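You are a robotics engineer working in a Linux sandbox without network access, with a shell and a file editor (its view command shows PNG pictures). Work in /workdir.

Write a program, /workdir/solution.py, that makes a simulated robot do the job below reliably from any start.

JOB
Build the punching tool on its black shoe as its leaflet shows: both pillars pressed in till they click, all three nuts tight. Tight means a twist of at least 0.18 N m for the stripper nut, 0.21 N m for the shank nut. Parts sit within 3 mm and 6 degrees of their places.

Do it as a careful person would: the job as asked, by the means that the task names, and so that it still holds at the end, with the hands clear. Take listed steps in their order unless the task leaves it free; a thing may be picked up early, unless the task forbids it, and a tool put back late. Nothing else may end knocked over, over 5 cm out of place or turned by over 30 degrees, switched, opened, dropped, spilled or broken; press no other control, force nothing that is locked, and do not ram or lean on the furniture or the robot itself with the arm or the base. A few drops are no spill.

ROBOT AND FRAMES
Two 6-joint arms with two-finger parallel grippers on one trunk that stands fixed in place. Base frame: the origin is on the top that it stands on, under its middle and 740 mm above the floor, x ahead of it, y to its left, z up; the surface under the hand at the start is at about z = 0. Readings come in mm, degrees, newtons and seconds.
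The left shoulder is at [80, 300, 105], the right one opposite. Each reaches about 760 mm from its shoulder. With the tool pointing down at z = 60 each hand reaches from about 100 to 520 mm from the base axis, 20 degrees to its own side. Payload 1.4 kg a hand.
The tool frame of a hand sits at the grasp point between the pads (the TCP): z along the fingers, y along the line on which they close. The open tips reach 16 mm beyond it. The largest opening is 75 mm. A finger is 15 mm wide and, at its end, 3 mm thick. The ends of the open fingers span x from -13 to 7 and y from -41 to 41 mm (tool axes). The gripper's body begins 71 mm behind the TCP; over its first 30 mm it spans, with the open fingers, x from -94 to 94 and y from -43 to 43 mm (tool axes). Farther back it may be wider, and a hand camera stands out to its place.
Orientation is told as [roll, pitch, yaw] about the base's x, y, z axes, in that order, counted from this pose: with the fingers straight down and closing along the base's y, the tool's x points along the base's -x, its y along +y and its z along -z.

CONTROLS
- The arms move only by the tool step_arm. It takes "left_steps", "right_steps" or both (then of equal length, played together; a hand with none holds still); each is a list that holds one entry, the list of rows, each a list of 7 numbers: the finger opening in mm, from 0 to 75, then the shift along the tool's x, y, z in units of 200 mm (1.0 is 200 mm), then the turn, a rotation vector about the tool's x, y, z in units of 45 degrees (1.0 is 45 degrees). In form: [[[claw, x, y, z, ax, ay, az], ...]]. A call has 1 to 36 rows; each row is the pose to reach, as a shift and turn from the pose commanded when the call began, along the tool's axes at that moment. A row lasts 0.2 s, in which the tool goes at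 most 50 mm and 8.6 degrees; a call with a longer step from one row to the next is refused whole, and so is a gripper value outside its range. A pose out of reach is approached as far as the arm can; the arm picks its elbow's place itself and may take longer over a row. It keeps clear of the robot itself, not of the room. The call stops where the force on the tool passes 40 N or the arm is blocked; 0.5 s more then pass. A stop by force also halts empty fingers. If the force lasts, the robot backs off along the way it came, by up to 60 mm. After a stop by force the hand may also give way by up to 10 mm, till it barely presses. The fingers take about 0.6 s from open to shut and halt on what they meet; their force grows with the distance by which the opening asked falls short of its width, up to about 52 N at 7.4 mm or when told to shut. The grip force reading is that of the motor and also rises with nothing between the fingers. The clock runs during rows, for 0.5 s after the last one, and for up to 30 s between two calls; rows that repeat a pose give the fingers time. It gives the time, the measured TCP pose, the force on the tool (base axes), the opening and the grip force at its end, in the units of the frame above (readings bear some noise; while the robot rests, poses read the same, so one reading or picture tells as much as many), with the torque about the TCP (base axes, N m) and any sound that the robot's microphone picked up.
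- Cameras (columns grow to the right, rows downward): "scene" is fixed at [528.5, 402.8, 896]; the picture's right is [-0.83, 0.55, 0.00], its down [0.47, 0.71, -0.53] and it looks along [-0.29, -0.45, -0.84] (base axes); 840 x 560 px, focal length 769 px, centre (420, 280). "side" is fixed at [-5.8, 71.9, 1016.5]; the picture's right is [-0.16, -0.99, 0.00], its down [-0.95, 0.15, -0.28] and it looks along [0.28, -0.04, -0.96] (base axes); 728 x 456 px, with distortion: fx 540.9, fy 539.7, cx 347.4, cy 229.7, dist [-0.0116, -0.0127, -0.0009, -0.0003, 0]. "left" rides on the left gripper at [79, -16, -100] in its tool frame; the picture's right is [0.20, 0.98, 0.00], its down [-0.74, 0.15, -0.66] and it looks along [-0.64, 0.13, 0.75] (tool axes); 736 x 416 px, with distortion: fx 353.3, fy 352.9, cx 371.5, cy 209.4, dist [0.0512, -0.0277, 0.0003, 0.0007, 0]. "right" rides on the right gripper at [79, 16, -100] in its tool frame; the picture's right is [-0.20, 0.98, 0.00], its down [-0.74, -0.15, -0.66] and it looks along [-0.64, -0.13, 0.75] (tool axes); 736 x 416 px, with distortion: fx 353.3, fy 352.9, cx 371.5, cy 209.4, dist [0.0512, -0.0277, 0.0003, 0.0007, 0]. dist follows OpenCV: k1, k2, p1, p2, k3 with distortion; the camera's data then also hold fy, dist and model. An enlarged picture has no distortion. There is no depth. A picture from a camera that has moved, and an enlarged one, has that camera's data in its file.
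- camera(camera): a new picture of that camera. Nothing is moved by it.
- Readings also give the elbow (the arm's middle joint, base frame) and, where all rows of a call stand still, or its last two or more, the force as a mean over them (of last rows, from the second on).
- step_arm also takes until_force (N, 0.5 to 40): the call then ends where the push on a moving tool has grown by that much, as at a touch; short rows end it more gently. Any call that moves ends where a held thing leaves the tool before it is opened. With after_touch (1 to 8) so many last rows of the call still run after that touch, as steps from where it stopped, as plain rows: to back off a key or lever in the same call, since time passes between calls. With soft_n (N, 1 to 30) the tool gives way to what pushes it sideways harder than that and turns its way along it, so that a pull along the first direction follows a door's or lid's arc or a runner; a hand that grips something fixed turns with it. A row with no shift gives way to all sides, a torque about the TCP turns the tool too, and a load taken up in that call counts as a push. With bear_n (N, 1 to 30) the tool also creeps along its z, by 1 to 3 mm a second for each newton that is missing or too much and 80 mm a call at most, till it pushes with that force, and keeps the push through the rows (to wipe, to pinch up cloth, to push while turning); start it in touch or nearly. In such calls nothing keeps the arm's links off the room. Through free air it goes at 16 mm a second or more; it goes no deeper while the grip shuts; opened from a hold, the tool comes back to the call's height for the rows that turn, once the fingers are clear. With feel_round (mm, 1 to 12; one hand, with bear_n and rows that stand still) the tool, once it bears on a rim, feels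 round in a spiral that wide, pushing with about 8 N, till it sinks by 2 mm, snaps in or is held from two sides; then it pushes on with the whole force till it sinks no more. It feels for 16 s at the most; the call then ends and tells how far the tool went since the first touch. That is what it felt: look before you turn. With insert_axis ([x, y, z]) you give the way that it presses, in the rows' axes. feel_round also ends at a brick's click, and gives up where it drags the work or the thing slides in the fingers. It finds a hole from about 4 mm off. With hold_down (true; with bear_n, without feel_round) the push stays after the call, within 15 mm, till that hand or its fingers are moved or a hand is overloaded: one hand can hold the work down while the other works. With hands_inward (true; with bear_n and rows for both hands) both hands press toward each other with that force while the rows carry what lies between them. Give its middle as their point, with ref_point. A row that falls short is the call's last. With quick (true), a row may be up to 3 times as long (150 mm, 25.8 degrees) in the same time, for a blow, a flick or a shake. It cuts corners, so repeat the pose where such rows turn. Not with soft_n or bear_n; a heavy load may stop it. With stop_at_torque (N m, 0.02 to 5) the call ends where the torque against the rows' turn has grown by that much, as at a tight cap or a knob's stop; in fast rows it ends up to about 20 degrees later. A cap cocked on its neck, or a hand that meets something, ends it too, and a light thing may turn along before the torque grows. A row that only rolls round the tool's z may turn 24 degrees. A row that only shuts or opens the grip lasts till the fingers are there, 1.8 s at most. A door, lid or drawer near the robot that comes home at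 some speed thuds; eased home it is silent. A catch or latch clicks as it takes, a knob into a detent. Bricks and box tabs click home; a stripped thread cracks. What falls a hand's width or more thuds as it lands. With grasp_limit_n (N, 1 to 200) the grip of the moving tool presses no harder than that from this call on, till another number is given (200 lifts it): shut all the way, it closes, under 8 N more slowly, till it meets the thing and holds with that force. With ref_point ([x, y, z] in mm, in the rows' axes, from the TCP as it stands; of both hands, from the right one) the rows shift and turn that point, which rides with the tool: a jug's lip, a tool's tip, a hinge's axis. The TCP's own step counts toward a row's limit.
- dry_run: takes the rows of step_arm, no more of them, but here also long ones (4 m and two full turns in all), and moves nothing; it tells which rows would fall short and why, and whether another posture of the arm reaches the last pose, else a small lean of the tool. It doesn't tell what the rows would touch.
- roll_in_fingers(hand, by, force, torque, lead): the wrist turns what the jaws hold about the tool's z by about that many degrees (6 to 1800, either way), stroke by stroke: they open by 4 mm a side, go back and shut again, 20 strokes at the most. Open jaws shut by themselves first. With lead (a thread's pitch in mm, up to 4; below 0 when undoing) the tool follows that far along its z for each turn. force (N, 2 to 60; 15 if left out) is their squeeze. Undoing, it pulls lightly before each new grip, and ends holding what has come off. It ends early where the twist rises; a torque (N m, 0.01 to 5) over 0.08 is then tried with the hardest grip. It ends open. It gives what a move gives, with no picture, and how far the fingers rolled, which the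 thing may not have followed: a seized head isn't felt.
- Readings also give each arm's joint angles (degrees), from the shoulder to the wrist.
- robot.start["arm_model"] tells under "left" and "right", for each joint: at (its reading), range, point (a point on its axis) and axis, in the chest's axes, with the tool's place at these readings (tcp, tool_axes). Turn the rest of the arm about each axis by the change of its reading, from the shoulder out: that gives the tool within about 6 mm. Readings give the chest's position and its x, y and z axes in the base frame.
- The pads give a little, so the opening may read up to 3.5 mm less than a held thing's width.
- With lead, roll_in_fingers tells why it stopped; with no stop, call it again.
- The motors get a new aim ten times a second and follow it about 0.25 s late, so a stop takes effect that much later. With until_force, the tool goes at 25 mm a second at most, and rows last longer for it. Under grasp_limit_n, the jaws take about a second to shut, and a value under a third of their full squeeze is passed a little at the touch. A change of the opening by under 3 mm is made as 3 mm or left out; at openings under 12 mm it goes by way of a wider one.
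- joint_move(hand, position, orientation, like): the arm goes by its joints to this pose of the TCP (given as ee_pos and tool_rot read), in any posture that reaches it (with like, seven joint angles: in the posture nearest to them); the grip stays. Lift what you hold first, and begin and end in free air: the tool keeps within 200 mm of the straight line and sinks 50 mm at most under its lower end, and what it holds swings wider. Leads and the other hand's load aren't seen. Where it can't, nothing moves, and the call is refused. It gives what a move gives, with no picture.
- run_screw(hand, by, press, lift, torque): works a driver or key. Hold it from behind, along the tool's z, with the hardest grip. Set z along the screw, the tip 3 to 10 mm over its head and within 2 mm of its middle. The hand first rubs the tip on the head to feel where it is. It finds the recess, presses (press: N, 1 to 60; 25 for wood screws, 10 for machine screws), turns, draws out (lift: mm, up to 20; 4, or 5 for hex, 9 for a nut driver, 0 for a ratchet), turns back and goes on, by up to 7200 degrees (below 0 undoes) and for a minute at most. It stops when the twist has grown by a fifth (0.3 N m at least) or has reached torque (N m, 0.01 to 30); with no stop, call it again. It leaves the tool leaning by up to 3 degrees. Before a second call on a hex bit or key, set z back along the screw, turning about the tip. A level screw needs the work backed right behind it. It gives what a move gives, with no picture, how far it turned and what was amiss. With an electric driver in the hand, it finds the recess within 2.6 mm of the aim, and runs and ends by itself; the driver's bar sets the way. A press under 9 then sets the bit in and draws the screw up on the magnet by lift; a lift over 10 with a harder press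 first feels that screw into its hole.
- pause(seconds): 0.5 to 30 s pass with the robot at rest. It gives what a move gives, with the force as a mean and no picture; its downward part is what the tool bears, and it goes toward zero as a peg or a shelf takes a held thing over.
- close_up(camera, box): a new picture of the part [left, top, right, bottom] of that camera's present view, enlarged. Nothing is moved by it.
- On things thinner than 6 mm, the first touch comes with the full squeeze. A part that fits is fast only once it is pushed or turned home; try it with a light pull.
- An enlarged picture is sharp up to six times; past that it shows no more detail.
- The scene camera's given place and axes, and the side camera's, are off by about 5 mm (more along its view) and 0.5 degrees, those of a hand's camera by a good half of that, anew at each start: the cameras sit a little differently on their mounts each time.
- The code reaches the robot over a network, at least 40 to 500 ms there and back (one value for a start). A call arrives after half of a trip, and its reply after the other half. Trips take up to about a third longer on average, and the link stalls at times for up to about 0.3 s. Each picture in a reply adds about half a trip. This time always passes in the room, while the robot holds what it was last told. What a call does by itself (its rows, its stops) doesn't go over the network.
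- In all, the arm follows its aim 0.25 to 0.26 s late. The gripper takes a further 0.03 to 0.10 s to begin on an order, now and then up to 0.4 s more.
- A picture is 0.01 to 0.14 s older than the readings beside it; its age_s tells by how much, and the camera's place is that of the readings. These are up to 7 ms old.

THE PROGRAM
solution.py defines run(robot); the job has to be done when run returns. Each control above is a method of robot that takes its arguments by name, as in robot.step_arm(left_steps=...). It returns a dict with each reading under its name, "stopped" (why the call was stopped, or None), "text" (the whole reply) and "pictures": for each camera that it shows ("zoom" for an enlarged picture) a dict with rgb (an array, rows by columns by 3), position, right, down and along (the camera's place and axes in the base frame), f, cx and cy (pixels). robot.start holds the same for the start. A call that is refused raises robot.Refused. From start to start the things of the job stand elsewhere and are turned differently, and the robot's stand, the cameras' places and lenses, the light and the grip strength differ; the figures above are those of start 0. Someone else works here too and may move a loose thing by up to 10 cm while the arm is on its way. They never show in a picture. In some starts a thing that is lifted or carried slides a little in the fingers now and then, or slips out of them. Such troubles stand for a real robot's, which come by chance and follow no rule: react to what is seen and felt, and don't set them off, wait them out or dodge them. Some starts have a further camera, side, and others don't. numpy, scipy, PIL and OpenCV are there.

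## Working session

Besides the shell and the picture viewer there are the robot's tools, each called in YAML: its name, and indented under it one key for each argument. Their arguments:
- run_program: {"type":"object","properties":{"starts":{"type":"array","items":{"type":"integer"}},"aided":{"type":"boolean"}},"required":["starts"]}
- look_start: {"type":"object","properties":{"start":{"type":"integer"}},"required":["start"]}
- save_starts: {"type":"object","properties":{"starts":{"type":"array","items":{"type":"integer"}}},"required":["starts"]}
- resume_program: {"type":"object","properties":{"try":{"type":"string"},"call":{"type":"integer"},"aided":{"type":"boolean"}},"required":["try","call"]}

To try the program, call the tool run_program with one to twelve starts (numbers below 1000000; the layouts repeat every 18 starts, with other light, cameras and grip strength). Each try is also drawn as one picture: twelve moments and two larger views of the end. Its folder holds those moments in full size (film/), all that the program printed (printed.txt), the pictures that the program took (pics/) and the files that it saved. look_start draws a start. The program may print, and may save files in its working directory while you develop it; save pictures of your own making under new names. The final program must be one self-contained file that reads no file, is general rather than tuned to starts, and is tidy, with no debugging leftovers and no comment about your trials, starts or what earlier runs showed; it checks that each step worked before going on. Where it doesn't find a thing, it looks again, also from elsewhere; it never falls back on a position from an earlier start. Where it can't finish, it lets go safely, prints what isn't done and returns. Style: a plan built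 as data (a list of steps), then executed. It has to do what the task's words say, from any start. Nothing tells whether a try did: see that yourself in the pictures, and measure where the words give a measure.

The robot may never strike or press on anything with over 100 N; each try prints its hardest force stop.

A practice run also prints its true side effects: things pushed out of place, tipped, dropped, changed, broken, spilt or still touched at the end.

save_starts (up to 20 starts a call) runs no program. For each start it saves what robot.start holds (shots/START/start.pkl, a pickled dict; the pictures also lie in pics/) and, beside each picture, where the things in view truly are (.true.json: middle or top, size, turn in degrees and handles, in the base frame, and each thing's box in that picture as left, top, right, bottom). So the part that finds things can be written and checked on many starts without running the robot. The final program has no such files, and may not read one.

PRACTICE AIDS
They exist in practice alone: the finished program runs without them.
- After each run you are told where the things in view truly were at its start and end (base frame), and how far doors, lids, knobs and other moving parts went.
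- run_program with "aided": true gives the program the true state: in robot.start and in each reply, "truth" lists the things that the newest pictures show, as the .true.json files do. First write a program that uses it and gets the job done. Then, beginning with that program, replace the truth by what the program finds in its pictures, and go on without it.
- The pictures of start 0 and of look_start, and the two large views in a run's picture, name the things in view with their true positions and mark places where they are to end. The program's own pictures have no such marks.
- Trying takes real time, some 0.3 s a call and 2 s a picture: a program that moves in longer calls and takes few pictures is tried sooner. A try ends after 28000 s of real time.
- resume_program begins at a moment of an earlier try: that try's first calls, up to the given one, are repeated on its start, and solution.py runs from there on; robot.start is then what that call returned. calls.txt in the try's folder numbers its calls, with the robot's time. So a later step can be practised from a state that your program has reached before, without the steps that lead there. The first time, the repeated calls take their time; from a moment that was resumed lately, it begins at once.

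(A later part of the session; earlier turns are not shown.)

```bash
cd /workdir && cat src/g_cell.py src/h_grasp.py
```

```text
# ---------------------------------------------------------------- the work place: moving and looking

PARKED = {'left': np.array([20, -45, 115, 70, 0, 0]) * DEG, 'right': np.array([-20, -45, 115, 70, 0, 0]) * DEG}


def about(point, step):
    """A step of six numbers along the base's axes, turning about a point."""
    return shift(*point) @ nudge(step) @ shift(*-point)


def on_table(kind, x, y, yaw, upright=True):
    return shift(x, y) @ turn('z', yaw) @ (kind.standing if upright else kind.lying)


def levelled(thing):
    """The pose nearest to the thing's own in which it rests on the table."""
    heading = thing.pose[:3, 0 if thing.upright else 2]
    return on_table(thing.kind, *thing.middle[:2], np.arctan2(heading[1], heading[0]), thing.upright)


class Cell:
    """The robot and what is known of the things round it."""

    def __init__(self, robot):
        self.robot, self.rng = robot, np.random.default_rng(0)
        self.arms = [Arm(robot, side) for side in SHOULDERS]
        self.things = [Thing(POLE, np.eye(4))] + [Thing(FOOT, shift(*at[:2])) for at in SHOULDERS.values()]

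    def all_of(self, kind):
        return [thing for thing in self.things if thing.kind is kind]

    @property
    def shoe(self):
        return self.all_of(SHOE)[0]

    def other(self, arm):
        return self.arms[arm is self.arms[0]]

    def move_thing(self, thing, pose):
        """Sets a thing's pose; what is fitted on the shoe goes along with it."""
        thing.pose = pose
        for part in self.things if thing.kind is SHOE else ():
            if part.seat is not None:
                part.pose = pose @ part.seat

    # ------------------------------------------------------------ moving

    def room(self, arm, opening):
        """Gives a function that tells for joint angles how far the arm is from everything."""
        things = [thing for thing in self.things if thing is not arm.held]
        load = arm.held and (arm.held.kind, arm.hold)
        other = self.other(arm)
        far, far_radii = body_balls(other, other.joints, 75)
        far, far_radii = far[far_radii > 12], far_radii[far_radii > 12]

        def room(q):
            centres, radii = body_balls(arm, q, opening, load)
            gap = np.minimum(gaps(centres, radii, things), centres[..., 2] - radii).min(-1)
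            big = radii > 8
            apart = norm(centres[..., big, None, :] - far, axis=-1) - radii[big, None] - far_radii
            return np.minimum(gap, apart.min((-1, -2)) - 15)
        return room

    def travel(self, arm, goal, opening=None):
        """Takes the arm through free air to these joint angles."""
        opening = arm.opening if opening is None else opening
        room = self.room(arm, arm.width if arm.held else max(opening, arm.width))
        reply = arm.follow(find_way(arm.joints, goal, room, self.rng), 30. if arm.held else 42., opening)
        if reply['stopped'] or abs(arm.joints - goal).max() > 4 * DEG:
            arm.reset_aim()
            raise Trouble(f"the {arm.side} arm was stopped on its way ({reply['stopped']})")

    def park(self, arm):
        if abs(arm.joints - PARKED[arm.side]).max() > 5 * DEG:
            self.travel(arm, PARKED[arm.side])

    # ------------------------------------------------------------ looking

    def snap(self, arm, things=(), margin=0.):
        """A close-up of the things from the hand's camera, or its whole view."""
        box = [0, 0, *arm.lens.size.tolist()]
        if things:
            corners = np.vstack([carry(thing.pose, thing.kind.shape.corners) for thing in things])
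            box = arm.lens.box_round(carry(inv(arm.tool @ arm.mount), corners), margin)
        view = View(self.robot.close_up(camera=arm.side, box=box)['pictures']['zoom'])
        arm.take_reading(view.given @ inv(arm.given_mount))
        view.pose = arm.tool @ arm.mount
        view.screens = [(hand_shape(arm.width), inv(arm.mount), 1.5)]
        return view

    def screens(self, view, thing):
        """The other things that may hide a part of this one."""
        eye, back = view.pose[:3, 3], inv(view.pose)
        way = unit(thing.middle - eye)
        return [(other.kind.shape, back @ other.pose, .5) for other in self.things if other is not thing
                and norm(np.cross(other.middle - eye, way)) < (norm(other.kind.size) + norm(thing.kind.size)) / 2]

    def match(self, view, thing, spread, search):
        """Fits a thing (the shoe with all that is on it) to a view: its pose, covariance and support."""
        group = [thing] + [part for part in self.things if thing.kind is SHOE and part.seat is not None]
        middle, back = thing.middle, inv(view.pose)
        sightings = []
        for part in group:
            screens = self.screens(view, part)
            sightings.append(Sighting(view, part.kind.shape, lambda x, pose=part.pose: back @ about(middle, x) @ pose,
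                                      lambda x, screens=screens: screens))
        reaches = (6., 4.5, 3., 2., 1.2, .8, .6) if search > 15 else (3., 2., 1.2, .8, .6)
        x, covariance = fit(sightings, np.zeros(6), spread, search, reaches)
        count = sum(s.count for s in sightings)
        support = sum(s.support * s.count for s in sightings) / max(count, 30)
        return about(middle, x) @ thing.pose, covariance, support

    def look_at(self, arm, thing, doubt):
        """Measures anew where a thing rests, which is known within doubt mm. Tells whether it is there."""
        self.move_thing(thing, levelled(thing))
        view = self.snap(arm, [thing], doubt + 4)
        spread = [doubt, doubt, 2., .012, .012, doubt / 100 + .02]
        pose, _, support = self.match(view, thing, spread, doubt)
        if support > .4:
            self.move_thing(thing, pose)
        return support > .4

    # ------------------------------------------------------------ calibrating

    def calibrate_mount(self, arm):
        """Finds where the hand's camera truly sits, from the outlines of the fingers."""
        view = self.snap(arm)
        view.screens = []
        fingers = hand_shape(arm.width)
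        fingers.hulls = []
        sighting = Sighting(view, fingers, lambda x: inv(arm.given_mount @ nudge(x)))
        x, _ = fit([sighting], np.zeros(6), [3, 3, 3, .005, .005, .005], search=9)
        arm.mount = arm.given_mount @ nudge(x)
        return sighting.support

    def viewpoints(self, arm, target, near, far, count=1500):
        """Joint angles, well clear of everything, at which the hand's camera has a point in plain view."""
        q = self.rng.uniform(JOINT_LOW, JOINT_HIGH, (count, 6))
        bearing = np.arctan2(*(target - SHOULDERS[arm.side])[1::-1])
        tools = (turn('z', bearing) @ turn('y', self.rng.uniform(-50, 25, count) * DEG)
                 @ turn('x', q[:, 4] * .45) @ turn('z', q[:, 5]) @ TOOL_DOWN)
        sight = (tools @ arm.mount)[:, :3, :3] @ unit(np.array([0, -.25, 1]))
        eyes = target - sight * self.rng.uniform(near, far, (count, 1))
        tools[:, :3, 3] = eyes - tools[:, :3, :3] @ arm.mount[:3, 3]
        q = joints_for(arm.base, tools)
        q = q[(joint_room(q) > 6 * DEG) & (sight[:, 2] < -.55) & (tools[:, 2, 3] > 110)][:150]
        return q[self.room(arm, arm.width)(q) > 25] if len(q) else q

    def calibrate(self, arm, records, count=7):
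        """Looks at the shoe from several sides and works out the errors of the arm's readings."""
        choices = self.viewpoints(arm, self.shoe.middle, 190, 290)
        taken = [choices[np.argmin(norm(choices - arm.joints, axis=1))]]
        while len(taken) < count:
            taken.append(choices[np.argmax(norm((choices[:, None] - taken) * [2, 1, 1, 1.5, 1.5, .7], axis=2).min(1))])
        while taken:
            self.travel(arm, taken.pop(int(np.argmin(abs(np.array(taken) - arm.joints).max(1)))))
            doubt = 35. if sum(record[0] is arm for record in records) < 2 else 16.
            view = self.snap(arm, [self.shoe], doubt)
            pose, covariance, support = self.match(view, self.shoe, [doubt] * 3 + [.06] * 3, doubt)
            if support > .5:
                frame = inv(view.pose) @ shift(*(pose[:3, :3] @ SHOE.middle + pose[:3, 3]))
                records.append((arm, arm.motors + arm.slack, inv(view.pose) @ pose, frame, covariance))
                self.solve_errors(records)

    def solve_errors(self, records):
        """The errors of both arms and the shoe's place that explain the recorded sightings best."""
        def misses(x):
            shoe = on_table(SHOE, *x[30:])
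            out = [(x[:30] - np.tile(ERROR_USUAL, 2)) / np.tile(ERROR_SPREAD, 2), (x[30:] - start[30:]) / [15, 15, .1]]
            for arm, motors, seen, frame, covariance in records:
                errors = x[:15] if arm is self.arms[0] else x[15:30]
                camera = forward(arm.base_for(errors), motors + arm.error(motors, errors)) @ arm.mount
                miss = step_of(inv(frame) @ inv(camera) @ shoe @ inv(seen) @ frame)
                out.append(np.linalg.solve(np.linalg.cholesky(covariance + np.diag([.3, .3, .3, 8e-6, 8e-6, 8e-6])), miss))
            return np.concatenate(out)

        pose = self.shoe.pose
        start = np.r_[self.arms[0].errors, self.arms[1].errors, pose[:2, 3], np.arctan2(pose[1, 0], pose[0, 0])]
        x = least_squares(misses, start, loss='soft_l1', f_scale=2., x_scale='jac', max_nfev=12).x
        self.arms[0].errors, self.arms[1].errors = x[:15], x[15:30]
        self.move_thing(self.shoe, on_table(SHOE, *x[30:]))
        return misses(x)


# ---------------------------------------------------------------- choosing grasps

class Grasp:
    """A way to hold a kind of part: at one of its grips, leaning by tilt about the line of closing."""

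    def __init__(self, kind, height, width, depth, tilt):
        self.kind, self.width, self.tilt = kind, width, tilt
        self.hand = shift(z=height) @ turn('y', tilt) @ TOOL_DOWN @ shift(z=depth - 16)


@functools.cache
def grasps_for(kind):
    """All grasps in which the hand touches the part with its pads alone."""
    tilts = np.arange(-135, 136, 5 if kind is SHANK else 7.5) * DEG
    grasps = [Grasp(kind, *grip, tilt) for grip in kind.grips for tilt in tilts]

    def fits(grasp):
        balls = hand_balls('left', grasp.width + 2)
        return (kind.shape.distance(carry(grasp.hand, balls[:, :3])) > balls[:, 3]).all()
    return list(filter(fits, grasps))


def backed_off(tool, rise):
    """Where the hand waits before it goes in to a grasp: above it, and back along its fingers."""
    return shift(z=.4 * rise) @ tool @ shift(z=-.6 * rise)


class Options:
    """How well an arm can hold a part at a pose, for each grasp and each spin round the part's axis.

    rise is how far the hand has to move off from there: straight up if it carries the part.
    """

    def __init__(self, arm, grasps, pose, things, rise, carried):
        kind = grasps[0].kind
        spins = np.arange(0, 360, 15 if kind.round and pose[2, 2] > .9 else 180) * DEG
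        if pose[2, 2] < .9:
            spins = (spins + np.array([[0], [-15], [15]]) * DEG).ravel()
        self.tools = pose @ turn('z', spins) @ np.array([grasp.hand for grasp in grasps])[:, None]
        above = shift(z=rise) @ self.tools if carried else backed_off(self.tools, rise)
        q = joints_for(arm.base, np.array([self.tools, above]))
        spare = joint_room(q).min(0)
        self.cost = np.where((spare > 2.5 * DEG) & (self.tools[..., 2, 2] < -.1), 0., np.inf)
        self.opening = np.zeros(self.cost.shape)
        widths = np.array([grasp.width for grasp in grasps])[:, None] + self.opening
        for width in np.unique(widths):
            live = np.isfinite(self.cost) & (widths == width)
            if live.any():
                self.cost[live], self.opening[live] = self.crowding(arm, q[:, live], width, things, carried)
        self.cost += (np.exp(-spare.clip(0) / (6 * DEG)) * 3 + 2 * (1 + self.tools[..., 2, 2])
                      + 12 * self.tools[..., 2, 1] ** 2)
        self.best = self.cost.min(1)

    @staticmethod
    def crowding(arm, q, width, things, carried):
        """The cost of the nearness of other things, and the opening that suits it."""
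        costs, openings = [], width + np.array([9.] if carried else [20., 13., 8.])
        for opening in openings:
            centres, radii = body_balls(arm, q, opening)
            gap, floor = gaps(centres, radii, things), centres[..., 2] - radii
            fingers = gap[..., radii < 6].min((0, 2))
            body = np.minimum(gap, floor)[..., radii > 6].min((0, 2))
            cost = 4 * np.exp(-fingers.clip(0) / 2.5) + 4 * np.exp(-body.clip(0) / 7) + 8 / (opening - width)
            costs.append(np.where((fingers > .3) & (body > 2) & (floor.min((0, 2)) > .2), cost, np.inf))
        return np.min(costs, 0), openings[np.argmin(costs, 0)]
```

```bash
cd /workdir && cat dev/harness.py dev/xp.py dev/ed.py dev/load.py solution.py; cat mont.py
```

```text
"""Practice only: logging proxy, overlays, checkpoints, truth."""
import sys,pickle,json,glob,time,os,io
sys.path.insert(0,'/workdir/dev');sys.path.insert(0,'/workdir')
from load import load
load(globals())
from mont import mont
from PIL import Image
np.set_printoptions(suppress=True,linewidth=200,precision=2)
LOG=None;G=globals()
def log(*a):
    global LOG
    if LOG is None: LOG=open('log.txt','a')
    print(*a,file=LOG,flush=True)
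def say(*a): print(*a,flush=True);log('>>',*a)
class Proxy:
    def __init__(s,robot): s.r=robot;s.start=robot.start;s.Refused=robot.Refused;s.n=0;s.truth=[];s.t=robot.start.get('time_s',0);s.last=robot.start;s.real=0
    def __getattr__(s,name):
        f=getattr(s.r,name)
        def call(**kw):
            t=time.time();r=f(**kw);s.n+=1;s.real+=time.time()-t
            if 'truth' in r and r.get('pictures'): s.truth=r['truth']
            if 'time_s' in r:
                s.t=r['time_s'];s.last=r;h=kw.get('hand') or ('left' if 'left_steps' in kw else 'right')
                extra=[l for l in r['text'].split('\n') if not l.startswith(('time_s','left_','right_','chest')) and 'joints allow' not in l]
                log(s.n,name,h,'t',s.t,'rows',len(kw.get(h+'_steps',[[]])[0]),{k:v for k,v in kw.items() if 'steps' not in k and k not in('hand','position','orientation')} or '',r[h+'_ee_pos'],r[h+'_tool_rot'],'F',r[h+'_force'],'T',r[h+'_ft_torque'],'w',r[h+'_width'],r[h+'_grip_force'],r['stopped'] or '',' | '.join(extra))
            else: log(s.n,name,kw)
            return r
        return call
KINDS={k.name:k for k in G.values() if isinstance(k,Kind)}
NAMES={'die shoe':SHOE,'die spring':SPRING,'round die':DIE,'stripper bar':BAR,'punch plate':PLATE,'round punch':PUNCH,'guide pillar':PILLAR,'stripper nut':NUT,'shank nut':SHANK}
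def true_pose(t):
    k=NAMES[t['name']];c=t['centre'];yaw=t['yaw']*DEG
    if t['tilt']>45:
        p=on_table(k,0,0,yaw+(np.pi if k is SHANK else 0),False);m=p[:3,:3]@k.middle+p[:3,3];return shift(c[0]-m[0],c[1]-m[1])@p
    return shift(c[0],c[1],t['foot_top_z'][0])@turn('z',yaw+(np.pi/2 if k is BAR else 0))
def truth_things(truth):
    out=[Thing(NAMES[t['name']],true_pose(t)) for t in truth if t['name'] in NAMES]
    p=[t for t in out if t.kind is PUNCH][0].pose[:3,3]
    return out+[Thing(RACK,on_table(RACK,p[0],p[1],np.pi/2)),Thing(LEAFLET,shift(p[0]+115,p[1]-199)),Thing(LEAFLET,shift(p[0]+112,p[1]+395))]
def layout_truth(n):
    T={}
    for f in glob.glob(f'/workdir/shots/{n%18}/pics/*.true.json'):
        for t in json.load(open(f))['things']: T[(t['name'],tuple(t['centre']))]=t
    return list(T.values())
def start_number(): return int(os.getcwd().split('start')[-1].split('_')[0])
def rgb_of(view,gamma=.7): return np.ascontiguousarray((255*((np.exp(view.image)-14).clip(0,255)/255)**gamma).astype('uint8'))
def draw(im,view,shape,pose,screens=(),col=(0,255,0),own=False):
    p,a,n=view.outline(shape,pose,screens,own)
    for u in view.project(a): cv2.circle(im,(int(u[0]*16),int(u[1]*16)),14,col,-1,cv2.LINE_AA,4)
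    return im
CUR={}
def watch():
    f0=G['fit']
    def fit(sightings,start,*a,**k):
        x,C=f0(sightings,start,*a,**k)
        if CUR.get('mute'): return x,C
        os.makedirs('fits',exist_ok=True);n=CUR['robot'].n
        for v in {s.view for s in sightings}:
            im=CUR['im'] if CUR.get('view') is v else rgb_of(v)
            for s in sightings:
                if s.view is v: draw(im,v,s.shape,s.place(x),s.screens(x),own=s.own)
            CUR['im'],CUR['view']=im,v
            Image.fromarray(im).save('fits/%04d.jpg'%n,quality=88)
        pickle.dump([(s.view.pose,s.place(x),s.support,next((k.name for k in KINDS.values() if k.shape is s.shape),None),s.view.screens[0][1] if s.view.screens else None) for s in sightings],open('fits/%04d.pkl'%n,'ab'))
        log('   fit',x[:3],np.degrees(x[3:6]),'sd',np.sqrt(np.diag(C))[:3],'sup',[(round(s.support,2),s.count) for s in sightings])
        return x,C
    G['fit']=fit
class P(pickle.Pickler):
    def persistent_id(s,o):
        if isinstance(o,Proxy): return 'robot'
        if isinstance(o,Kind): return o.name
class U(pickle.Unpickler):
    def persistent_load(s,p): return CUR.get('robot') if p=='robot' else KINDS[p]
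    def find_class(s,m,n): return G[n] if n in G and m in('harness','__main__','builtins','dbg') and isinstance(G[n],type) else super().find_class(m,n)
def save(cell,tag,extra=None):
    r=CUR['robot'];os.makedirs('ck',exist_ok=True)
    with open('ck/%04d_%s.pkl'%(r.n,tag),'wb') as f: P(f).dump((r.n,r.t,cell,extra))
    say('ck',r.n,tag,'t',r.t,'real',round(time.time()-CUR['t0']),'in calls',round(r.real))
def restore(path):
    n,t,cell,extra=U(open(glob.glob('/workdir/runs/'+path)[0],'rb')).load()
    if CUR.get('robot'): CUR['robot'].n=n
    for a in cell.arms: a.__dict__.setdefault('slack',np.zeros(6))
    return cell,extra
def begin(robot):
    CUR['robot']=Proxy(robot);CUR['t0']=time.time();watch();return CUR['robot']
def off(arm,goal): 
    e=inv(goal)@arm.tool;return np.r_[arm.tool[:3,3]-goal[:3,3],np.degrees(step_of(e)[3:])]
from harness import *
def others(c,t): return [o for o in c.things if o is not t]
def plan(c,t,seat,rise,arms=None,only=None):
    gs=[g for g in grasps_for(t.kind) if only is None or only(g)];best=(np.inf,)
    for a in arms or c.arms:
        o1=Options(a,gs,levelled(t) if t.kind is not PUNCH else t.pose,others(c,t),50,False);o2=Options(a,gs,seat,others(c,t),rise,True)
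        tot=o1.best+o2.best;i=tot.argmin();log('plan',a.side,np.isfinite(o1.best).sum(),np.isfinite(o2.best).sum(),tot[i],gs[i].tilt/DEG)
        if tot[i]<best[0]:best=(tot[i],a,gs[i])
    return best
def choose(c,a,g,t,pose,rise,carried,near=.5):
    o=Options(a,[g],pose,others(c,t),rise,carried);q=joints_for(a.base,o.tools[0])
    i=np.argmin(o.cost[0]+np.nan_to_num(near*abs(q-a.joints).max(1)));assert np.isfinite(o.cost[0,i]),'no option'
    return o.tools[0,i],o.opening[0,i]
def pick(c,a,t,g,look=True,**kw):
    c.park(c.other(a))
    tool,w=choose(c,a,g,t,t.pose,50,False)
    c.travel(a,joints_for(a.base,backed_off(tool,50)),w)
    if look:
        p=t.middle;assert c.look_at(a,t,10),'not seen';log('moved by',t.middle-p)
    L=levelled(t) if t.kind is not PUNCH else t.pose
    tool,w=choose(c,a,g,t,L,50,False,20);tool=t.pose@inv(L)@tool
    a.follow([*a.line_to(backed_off(tool,40))[-1:],*[joints_for(a.base,backed_off(tool,d)) for d in(30,20,10,0)]],10,w)
    log('at grasp',off(a,tool));a.grip(0,**kw)
    a.held,a.hold=t,inv(a.tool)@t.pose;say('gripped',t.kind.name,a.side,a.width,'tilt',round(g.tilt/DEG),'hold',step_of(a.hold@turn('z',0))[:3])
    a.slide(shift(z=30)@a.tool)
def inhand(c,a,v):
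    t=a.held;mid=(a.hold@np.r_[t.kind.middle,1])[:3];H=a.hold
    s=Sighting(v,t.kind.shape,lambda x:inv(a.mount)@about(mid,x)@H)
    x,C=G['fit']([s],np.zeros(6),[2,1.5,1.5,.015,.04,.015],5)
    a.hold=about(mid,x)@H;t.pose=a.tool@a.hold;return s.support
def above(c,a,g,seatrel,rise):
    t=a.held;tool,w=choose(c,a,g,t,c.shoe.pose@seatrel,rise,True)
    spin=inv(c.shoe.pose@seatrel)@tool@inv(g.hand)
    def goal(z):
        part=c.shoe.pose@shift(z=z)@seatrel@spin;now=tool@a.hold
        if t.kind.round: part=pose_of(swing(now[:3,2],part[:3,2])[:3,:3]@now[:3,:3],part[:3,3])
        elif part[:3,0]@now[:3,0]<0: part=part@turn('z',np.pi)
        return part@inv(a.hold)
    c.travel(a,joints_for(a.base,goal(rise)))
    for k in range(2):
        v=c.snap(a,[c.shoe,t],6);inhand(c,a,v)
        pose,C,sup=c.match(v,c.shoe,[5,5,3,.012,.012,.02],6);c.move_thing(c.shoe,pose)
        log('off',off(a,goal(rise)))
        if k==0:a.slide(goal(rise-6));rise-=6
    return goal
def rel(c,t): 
    r=inv(c.shoe.pose)@t.pose;return np.r_[r[:3,3],np.degrees(r[:2,2])]
def release(c,a,seat,spare=10,up=35):
    t=a.held;a.held=None;a.grip(a.width+spare)
    if seat is not None:t.seat=seat;t.pose=c.shoe.pose@seat
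    a.slide(backed_off(a.tool,up));a.reset_aim()
def truth(c,name):
    c.robot.camera(camera='scene');say([(t['centre'],t['foot_top_z'],t['tilt'],t['yaw']) for t in c.robot.truth if name in t['name']])
def bear(a,n,rows=6,**kw):
    axis=(a.tool[:3,:3].T@-UP).round(4).tolist()
    return a.play(np.tile(a.aim,(rows,1)),bear_n=n,insert_axis=axis,**kw)
def txt(r): return [l for l in r['text'].split('\n') if not l.startswith(('left_','right_','chest')) and 'joints allow' not in l]
def sub(p,*pairs):
    p='/workdir/'+p;s=open(p).read()
    for a,b in zip(pairs[::2],pairs[1::2]):
        assert a in s,(p,a)
        s=s.replace(a,b)
    open(p,'w').write(s)
def between(p,a,b,new):
    p='/workdir/'+p;s=open(p).read();i=s.index(a);j=s.index(b,i) if b else len(s)
    open(p,'w').write(s[:i]+new+s[j:])
import glob,os,sys
def source(): return ''.join(open(f).read() for f in sorted(glob.glob('/workdir/src/*.py')))
def load(g):
    for f in sorted(glob.glob('/workdir/src/*.py')): exec(compile(open(f).read(),f,'exec'),g)
import sys;sys.path.insert(0,'/workdir/dev')
from xp import *
def run(robot):
    robot=begin(robot);c,rec=restore('013_start0/ck/*tight.pkl')
    a=c.arms[1];a.grip(40);a.reset_aim();a.slide(shift(z=30)@a.tool)
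    t=c.all_of(NUT)[0];t.seat=shift(0,30,44);t.pose=c.shoe.pose@t.seat
    opts=[(plan(c,t,c.shoe.pose@shift(x,0,6),30),t,x) for t in c.all_of(PILLAR) for x in(-55,55)]
    say([(round(o[0][0],1),o[1].middle,o[2]) for o in opts])
    (cost,a,g),t,x=min(opts,key=lambda o:o[0][0]);seat=shift(x,0,6)
    pick(c,a,t,g,grasp_limit_n=200);goal=above(c,a,g,seat,30)
    a.slide(goal(17),5);say('pre',rel(c,t));save(c,'pre',g)
    for n in(5,10,15,20,25,30):
        r=bear(a,n,8);say(n,'down',rel(c,t),a.force,txt(r));truth(c,'pillar')
        if n==5:save(c,'in',g)
        if 'click' in r['text']:break
    v=c.snap(a,[c.shoe,t],6);inhand(c,a,v)
    a.grip(30);a.held=None;a.reset_aim();a.slide(a.tool@shift(z=-35));truth(c,'pillar');t.seat=seat;t.pose=c.shoe.pose@seat;save(c,'pillar')
import sys
from PIL import Image, ImageDraw
import numpy as np
def mont(files,out,cols=2,w=None,gamma=1.0):
    ims=[Image.open(f).convert('RGB') if isinstance(f,str) else Image.fromarray(f) for f in files]
    if w: ims=[m.resize((w,int(m.height*w/m.width))) for m in ims]
    W=max(m.width for m in ims);H=max(m.height for m in ims)
    o=Image.new('RGB',(W*cols,H*((len(ims)+cols-1)//cols)))
    for i,m in enumerate(ims):
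        if gamma!=1: m=Image.fromarray((255*(np.array(m)/255.)**gamma).astype('uint8'))
        if isinstance(files[i],str): ImageDraw.Draw(m).text((3,3),files[i].split('/')[-1],fill=(255,255,0))
        o.paste(m,((i%cols)*W,(i//cols)*H))
    o.save(out)
if __name__=='__main__':
    mont(sys.argv[4:],'/workdir/pics/m.png',int(sys.argv[1]),int(sys.argv[2]) or None,float(sys.argv[3]))
```

View /workdir/start0/pics/000_scene.png

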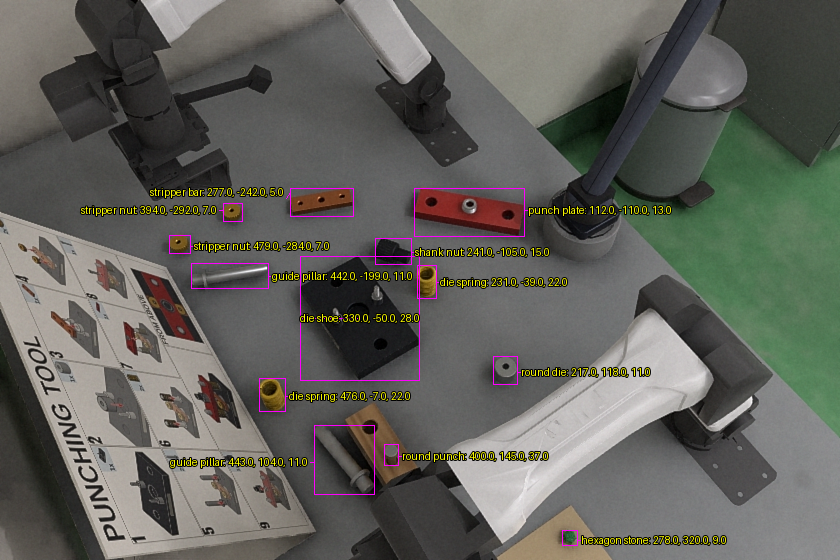

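```bash
cd /workdir && ls runs shots shots/0 shots/0/pics; ls runs/015_start0 runs/015_start0/fits | head -60; ls pics; cat shots/0/pics/*scene.true.json | head -c 3000; cat dev/lay.py dev/dbg.py
```

```text
runs:
002_start0
003_start4
004_start0
005_start0
006_start0
006_start13
006_start7
007_start0
008_start0
009_start0
010_start0
011_start0
012_start0
013_start0
014_start0
015_start0

shots:
0
1
10
11
12
13
14
15
16
17
2
3
4
5
6
7
8
9

shots/0:
pics
start.pkl

shots/0/pics:
000_left.json
000_left.png
000_left.true.json
000_right.json
000_right.png
000_right.true.json
000_scene.json
000_scene.png
000_scene.true.json
000_side.json
000_side.png
000_side.true.json
runs/015_start0:
calls.txt
ck
film
film.png
fits
log.txt
pics
printed.txt
solution.py

runs/015_start0/fits:
0153.jpg
0153.pkl
0158.jpg
0158.pkl
0160.jpg
0160.pkl
0174.jpg
0174.pkl
leaf.png
m.png
m1.png
scenes0.png
scenes1.png
scenes2.png
{"time_s": 0.0, "things": [{"name": "die shoe", "centre": [330.0, -50.0, 28.0], "size": [150.0, 90.0, 55.0], "yaw": -90.0, "tilt": 0, "foot_top_z": [0.0, 55.0], "box": [300, 256, 419, 380]}, {"name": "die spring", "centre": [231.0, -39.0, 22.0], "size": [25.0, 25.0, 44.0], "yaw": -11.0, "tilt": 0, "foot_top_z": [0.0, 44.0], "box": [417, 265, 436, 298]}, {"name": "die spring", "centre": [476.0, -7.0, 22.0], "size": [25.0, 25.0, 44.0], "yaw": -32.0, "tilt": 0, "foot_top_z": [0.0, 44.0], "box": [259, 378, 285, 411]}, {"name": "round die", "centre": [217.0, 118.0, 11.0], "size": [27.0, 27.0, 22.0], "yaw": -98.0, "tilt": 0, "foot_top_z": [0.0, 22.0], "box": [493, 356, 517, 384]}, {"name": "stripper bar", "centre": [277.0, -242.0, 5.0], "size": [26.0, 86.0, 10.0], "yaw": -111.0, "tilt": 0, "foot_top_z": [0.0, 10.0], "box": [290, 188, 353, 216]}, {"name": "punch plate", "centre": [112.0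, -110.0, 13.0], "size": [150.0, 44.0, 26.0], "yaw": 135.0, "tilt": 0, "foot_top_z": [0.0, 26.0], "box": [414, 188, 524, 236]}, {"name": "round punch", "centre": [400.0, 145.0, 37.0], "size": [15.0, 15.0, 65.0], "yaw": -90.0, "tilt": 0, "foot_top_z": [4.0, 69.0], "box": [384, 444, 398, 465]}, {"name": "guide pillar", "centre": [443.0, 104.0, 11.0], "size": [26.0, 26.0, 99.0], "yaw": -83.0, "tilt": 94, "foot_top_z": [-5.0, 27.0], "box": [314, 425, 374, 494]}, {"name": "stripper nut", "centre": [479.0, -284.0, 7.0], "size": [25.0, 25.0, 14.0], "yaw": -78.0, "tilt": 0, "foot_top_z": [0.0, 14.0], "box": [169, 235, 190, 253]}, {"name": "guide pillar", "centre": [442.0, -199.0, 11.0], "size": [26.0, 26.0, 99.0], "yaw": 160.0, "tilt": 94, "foot_top_z": [-5.0, 27.0], "box": [191, 263, 268, 288]}, {"name": "stripper nut", "centre": [394.0, -292.0, 7.0], "size": [25.0, 25.0, 14.0], "yaw": 89.0, "tilt": 0, "foot_top_z": [0.0, 14.0], "box": [223, 203, 242, 221]}, {"name": "shank nut", "centre": [241.0, -105.0, 15.0], "size": [29.0, 29.0, 44.0], "yaw": -55.0, "tilt": 90, "foot_top_z": [0.0, 29.0], "box": [375, 238, 411, 264]}, {"name": "round stone", "centre": [384.0, 322.0, 10.0], "size": [18.0, 18.0, 13.0], "yaw": -90.0, "tilt": 0, "foot_top_z": [3.0, 16.0]}, {"name": "hexagon stone", "centre": [386.0, 378.0, 9.0], "size": [16.0, 14.0, 12.0], "yaw": -76.0, "tilt": 0, "foot_top_z": [3.0, 15.0]}, {"name": "hexagon stone", "centre": [278.0, 320.0, 9.0], "size": [16.0, 14.0, 12.0], "yaw": -50.0, "tilt": 0, "foot_top_z": [3.0, 15.0], "box": [562, 530, 577, 545]}, {"name": "necklace leaflet", "centre": [609.0, 540.0, 133.0], "size": [420.0, 193.0, 265.0], "yaw": -90.0, "tilt": 0, "foot_top_z": [0.0, 265.0]}]}from dbg import *
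for k in range(18):
    s=pickle.load(open(f'/workdir/shots/{k}/start.pkl','rb'))
    T={}
    for f in glob.glob(f'/workdir/shots/{k}/pics/*.true.json'):
        j=json.load(open(f))
        if k==0 and 'side' in f: print(str(j)[:1500])
        for t in (j if isinstance(j,list) else j.get('things',j.get('truth'))):
            T[(t['name'],tuple(t['centre']))]=t
    print(k,'; '.join('%s %d,%d%s'%(n.split()[-1][:5] if 'nut' not in n else n[:5],c[0],c[1],'/%d'%t['yaw'] if n.split()[-1] in('shoe','bar','plate','pillar') or n=='shank nut' else '') for (n,c),t in sorted(T.items()) if any(w in n for w in('die','strip','guide','punch ','shank','round p'))))
import sys,pickle,json,glob,time
sys.path.insert(0,'/workdir/dev');sys.path.insert(0,'/workdir')
from load import load
load(globals())
from mont import mont
np.set_printoptions(suppress=True,linewidth=170,precision=2)
def rgb_of(view,gamma=.7): return np.ascontiguousarray((255*((np.exp(view.image)-14).clip(0,255)/255)**gamma).astype('uint8'))
def draw(im,view,shape,pose,screens=(),col=(0,255,0),own=False):
    p,a,n=view.outline(shape,pose,screens,own)
    for u in view.project(a): cv2.circle(im,(int(u[0]*16),int(u[1]*16)),12,col,-1,cv2.LINE_AA,4)
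    return im
def read_tool(r,h): 
    a=np.radians(r[h+'_tool_rot']);return shift(*r[h+'_ee_pos'])@turn('z',a[2])@turn('y',a[1])@turn('x',a[0])@TOOL_DOWN
```

```bash
cd /workdir/dev && python lay.py | tail -18; ls /workdir/shots/*/pics/*side.png | wc -l
```

```text
0 shoe 330,-50/-90; sprin 231,-39; sprin 476,-7; pilla 442,-199/160; pilla 443,104/-83; plate 112,-110/135; die 217,118; punch 400,145; shank 241,-105/-55; bar 277,-242/-111; strip 394,-292; strip 479,-284
1 shoe 295,-7/-164; sprin 143,15; sprin 159,119; pilla 136,-80/-148; pilla 343,178/162; plate 262,-430/-9; die 382,171; punch 300,145; shank 289,-159/-136; bar -10,-200/168; strip 185,-158; strip 334,-258
2 shoe 217,88/106; sprin 315,206; sprin 347,-73; pilla 325,-155/-147; pilla 426,60/-130; plate 373,-275/91; die 348,50; punch 400,145; shank 57,-143/28; bar 440,-64/4; strip 443,-178; strip 462,-291
3 shoe 340,-41/-169; sprin 172,180; sprin 298,172; pilla 153,-28/-5; pilla 360,185/159; plate 170,-396/-88; die 100,-64; punch 350,95; shank 322,-143/3; bar 143,-235/84; strip 130,-123; strip 211,-89
4 shoe 324,-172/-89; sprin 215,-190; sprin 473,90; pilla 249,60/-86; pilla 431,-28/-144; plate 176,-421/-69; die 341,153; punch 400,45; shank 378,-431/151; bar 270,-318/172; strip 417,-160; strip 425,-227
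5 shoe 282,30/175; sprin 199,229; sprin 206,138; pilla 325,192/-105; pilla 427,48/177; plate 339,-158/-38; die 469,-41; punch 400,245; shank 91,-140/-3; bar 453,-257/179; strip 399,-4; strip 460,16
6 shoe 273,-194/-89; sprin 118,-154; sprin 307,8; pilla 396,93/87; pilla 404,-130/-18; plate 179,-359/-85; die 204,-64; punch 350,45; shank 249,-425/25; bar 402,-411/-124; strip 251,-58; strip 309,-392
7 shoe 179,35/-5; sprin 277,264; sprin 332,62; pilla 336,249/8; pilla 436,153/-92; plate 309,-208/100; die 293,-22; punch 400,145; shank 89,-134/129; bar 323,-381/121; strip 135,-197; strip 417,-103
8 shoe 179,-61/167; sprin 93,140; sprin 347,89; pilla 278,136/92; pilla 388,-51/-138; plate 268,-247/-49; die 385,13; punch 400,145; shank 492,-318/19; bar 308,-41/179; strip 149,-333; strip 461,-247
9 shoe 200,-8/87; sprin 347,-41; sprin 437,158; pilla 169,151/-138; pilla 358,260/34; plate 190,-195/20; die 449,264; punch 350,145; shank 262,-439/-95; bar 338,-186/154; strip 220,-284; strip 290,-77
10 shoe 185,-144/167; sprin 222,29; sprin 323,-24; pilla 388,154/-15; pilla 418,-137/37; plate 282,-341/85; die 163,32; punch 400,45; shank 383,-489/-141; bar 422,-217/-85; strip 201,-303; strip 391,-54
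11 shoe 332,-175/96; sprin 169,34; sprin 283,-28; pilla 331,117/180; pilla 473,82/0; plate 162,-118/67; die 357,46; punch 400,-5; shank 440,-272/47; bar 386,-435/-93; strip 296,-370; strip 419,-193
12 shoe 268,-26/-87; sprin 254,225; sprin 312,240; pilla 159,183/142; pilla 287,101/102; plate 216,-236/-106; die 351,53; punch 350,195; shank 346,-293/40; bar 160,80/-30; strip 79,-54; strip 324,-195
13 shoe 343,-198/-90; sprin 150,-59; sprin 235,66; pilla 301,23/-99; pilla 486,134/90; plate 196,-174/-118; die 155,94; punch 400,45; shank 438,-219/-52; bar 403,-447/42; strip 138,-435; strip 313,-415
14 shoe 330,-50/-90; sprin 120,-108; sprin 469,74; pilla 150,6/91; pilla 166,184/67; plate 377,-231/-94; die 153,-46; punch 400,145; shank 260,-198/44; bar 221,-17/15; strip 311,-337; strip 407,19
15 shoe 346,-54/-93; sprin 235,124; sprin 453,70; pilla 209,-45/79; pilla 263,-98/-32; plate 208,-239/-34; die 333,93; punch 400,145; shank 385,-295/145; bar 450,-71/147; strip 261,-39; strip 459,-182
16 shoe 340,-19/134; sprin 114,207; sprin 394,294; pilla 112,123/21; pilla 164,79/93; plate 141,-147/13; die 276,136; punch 350,145; shank -4,-101/-93; bar 205,-46/-34; strip 306,-206; strip 417,-185
17 shoe 326,-230/179; sprin 280,29; sprin 410,-143; pilla 222,102/159; pilla 440,-51/-170; plate 165,-415/54; die 301,-116; punch 400,45; shank 155,-141/43; bar 327,-360/-170; strip 397,-364; strip 433,-424
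18
```

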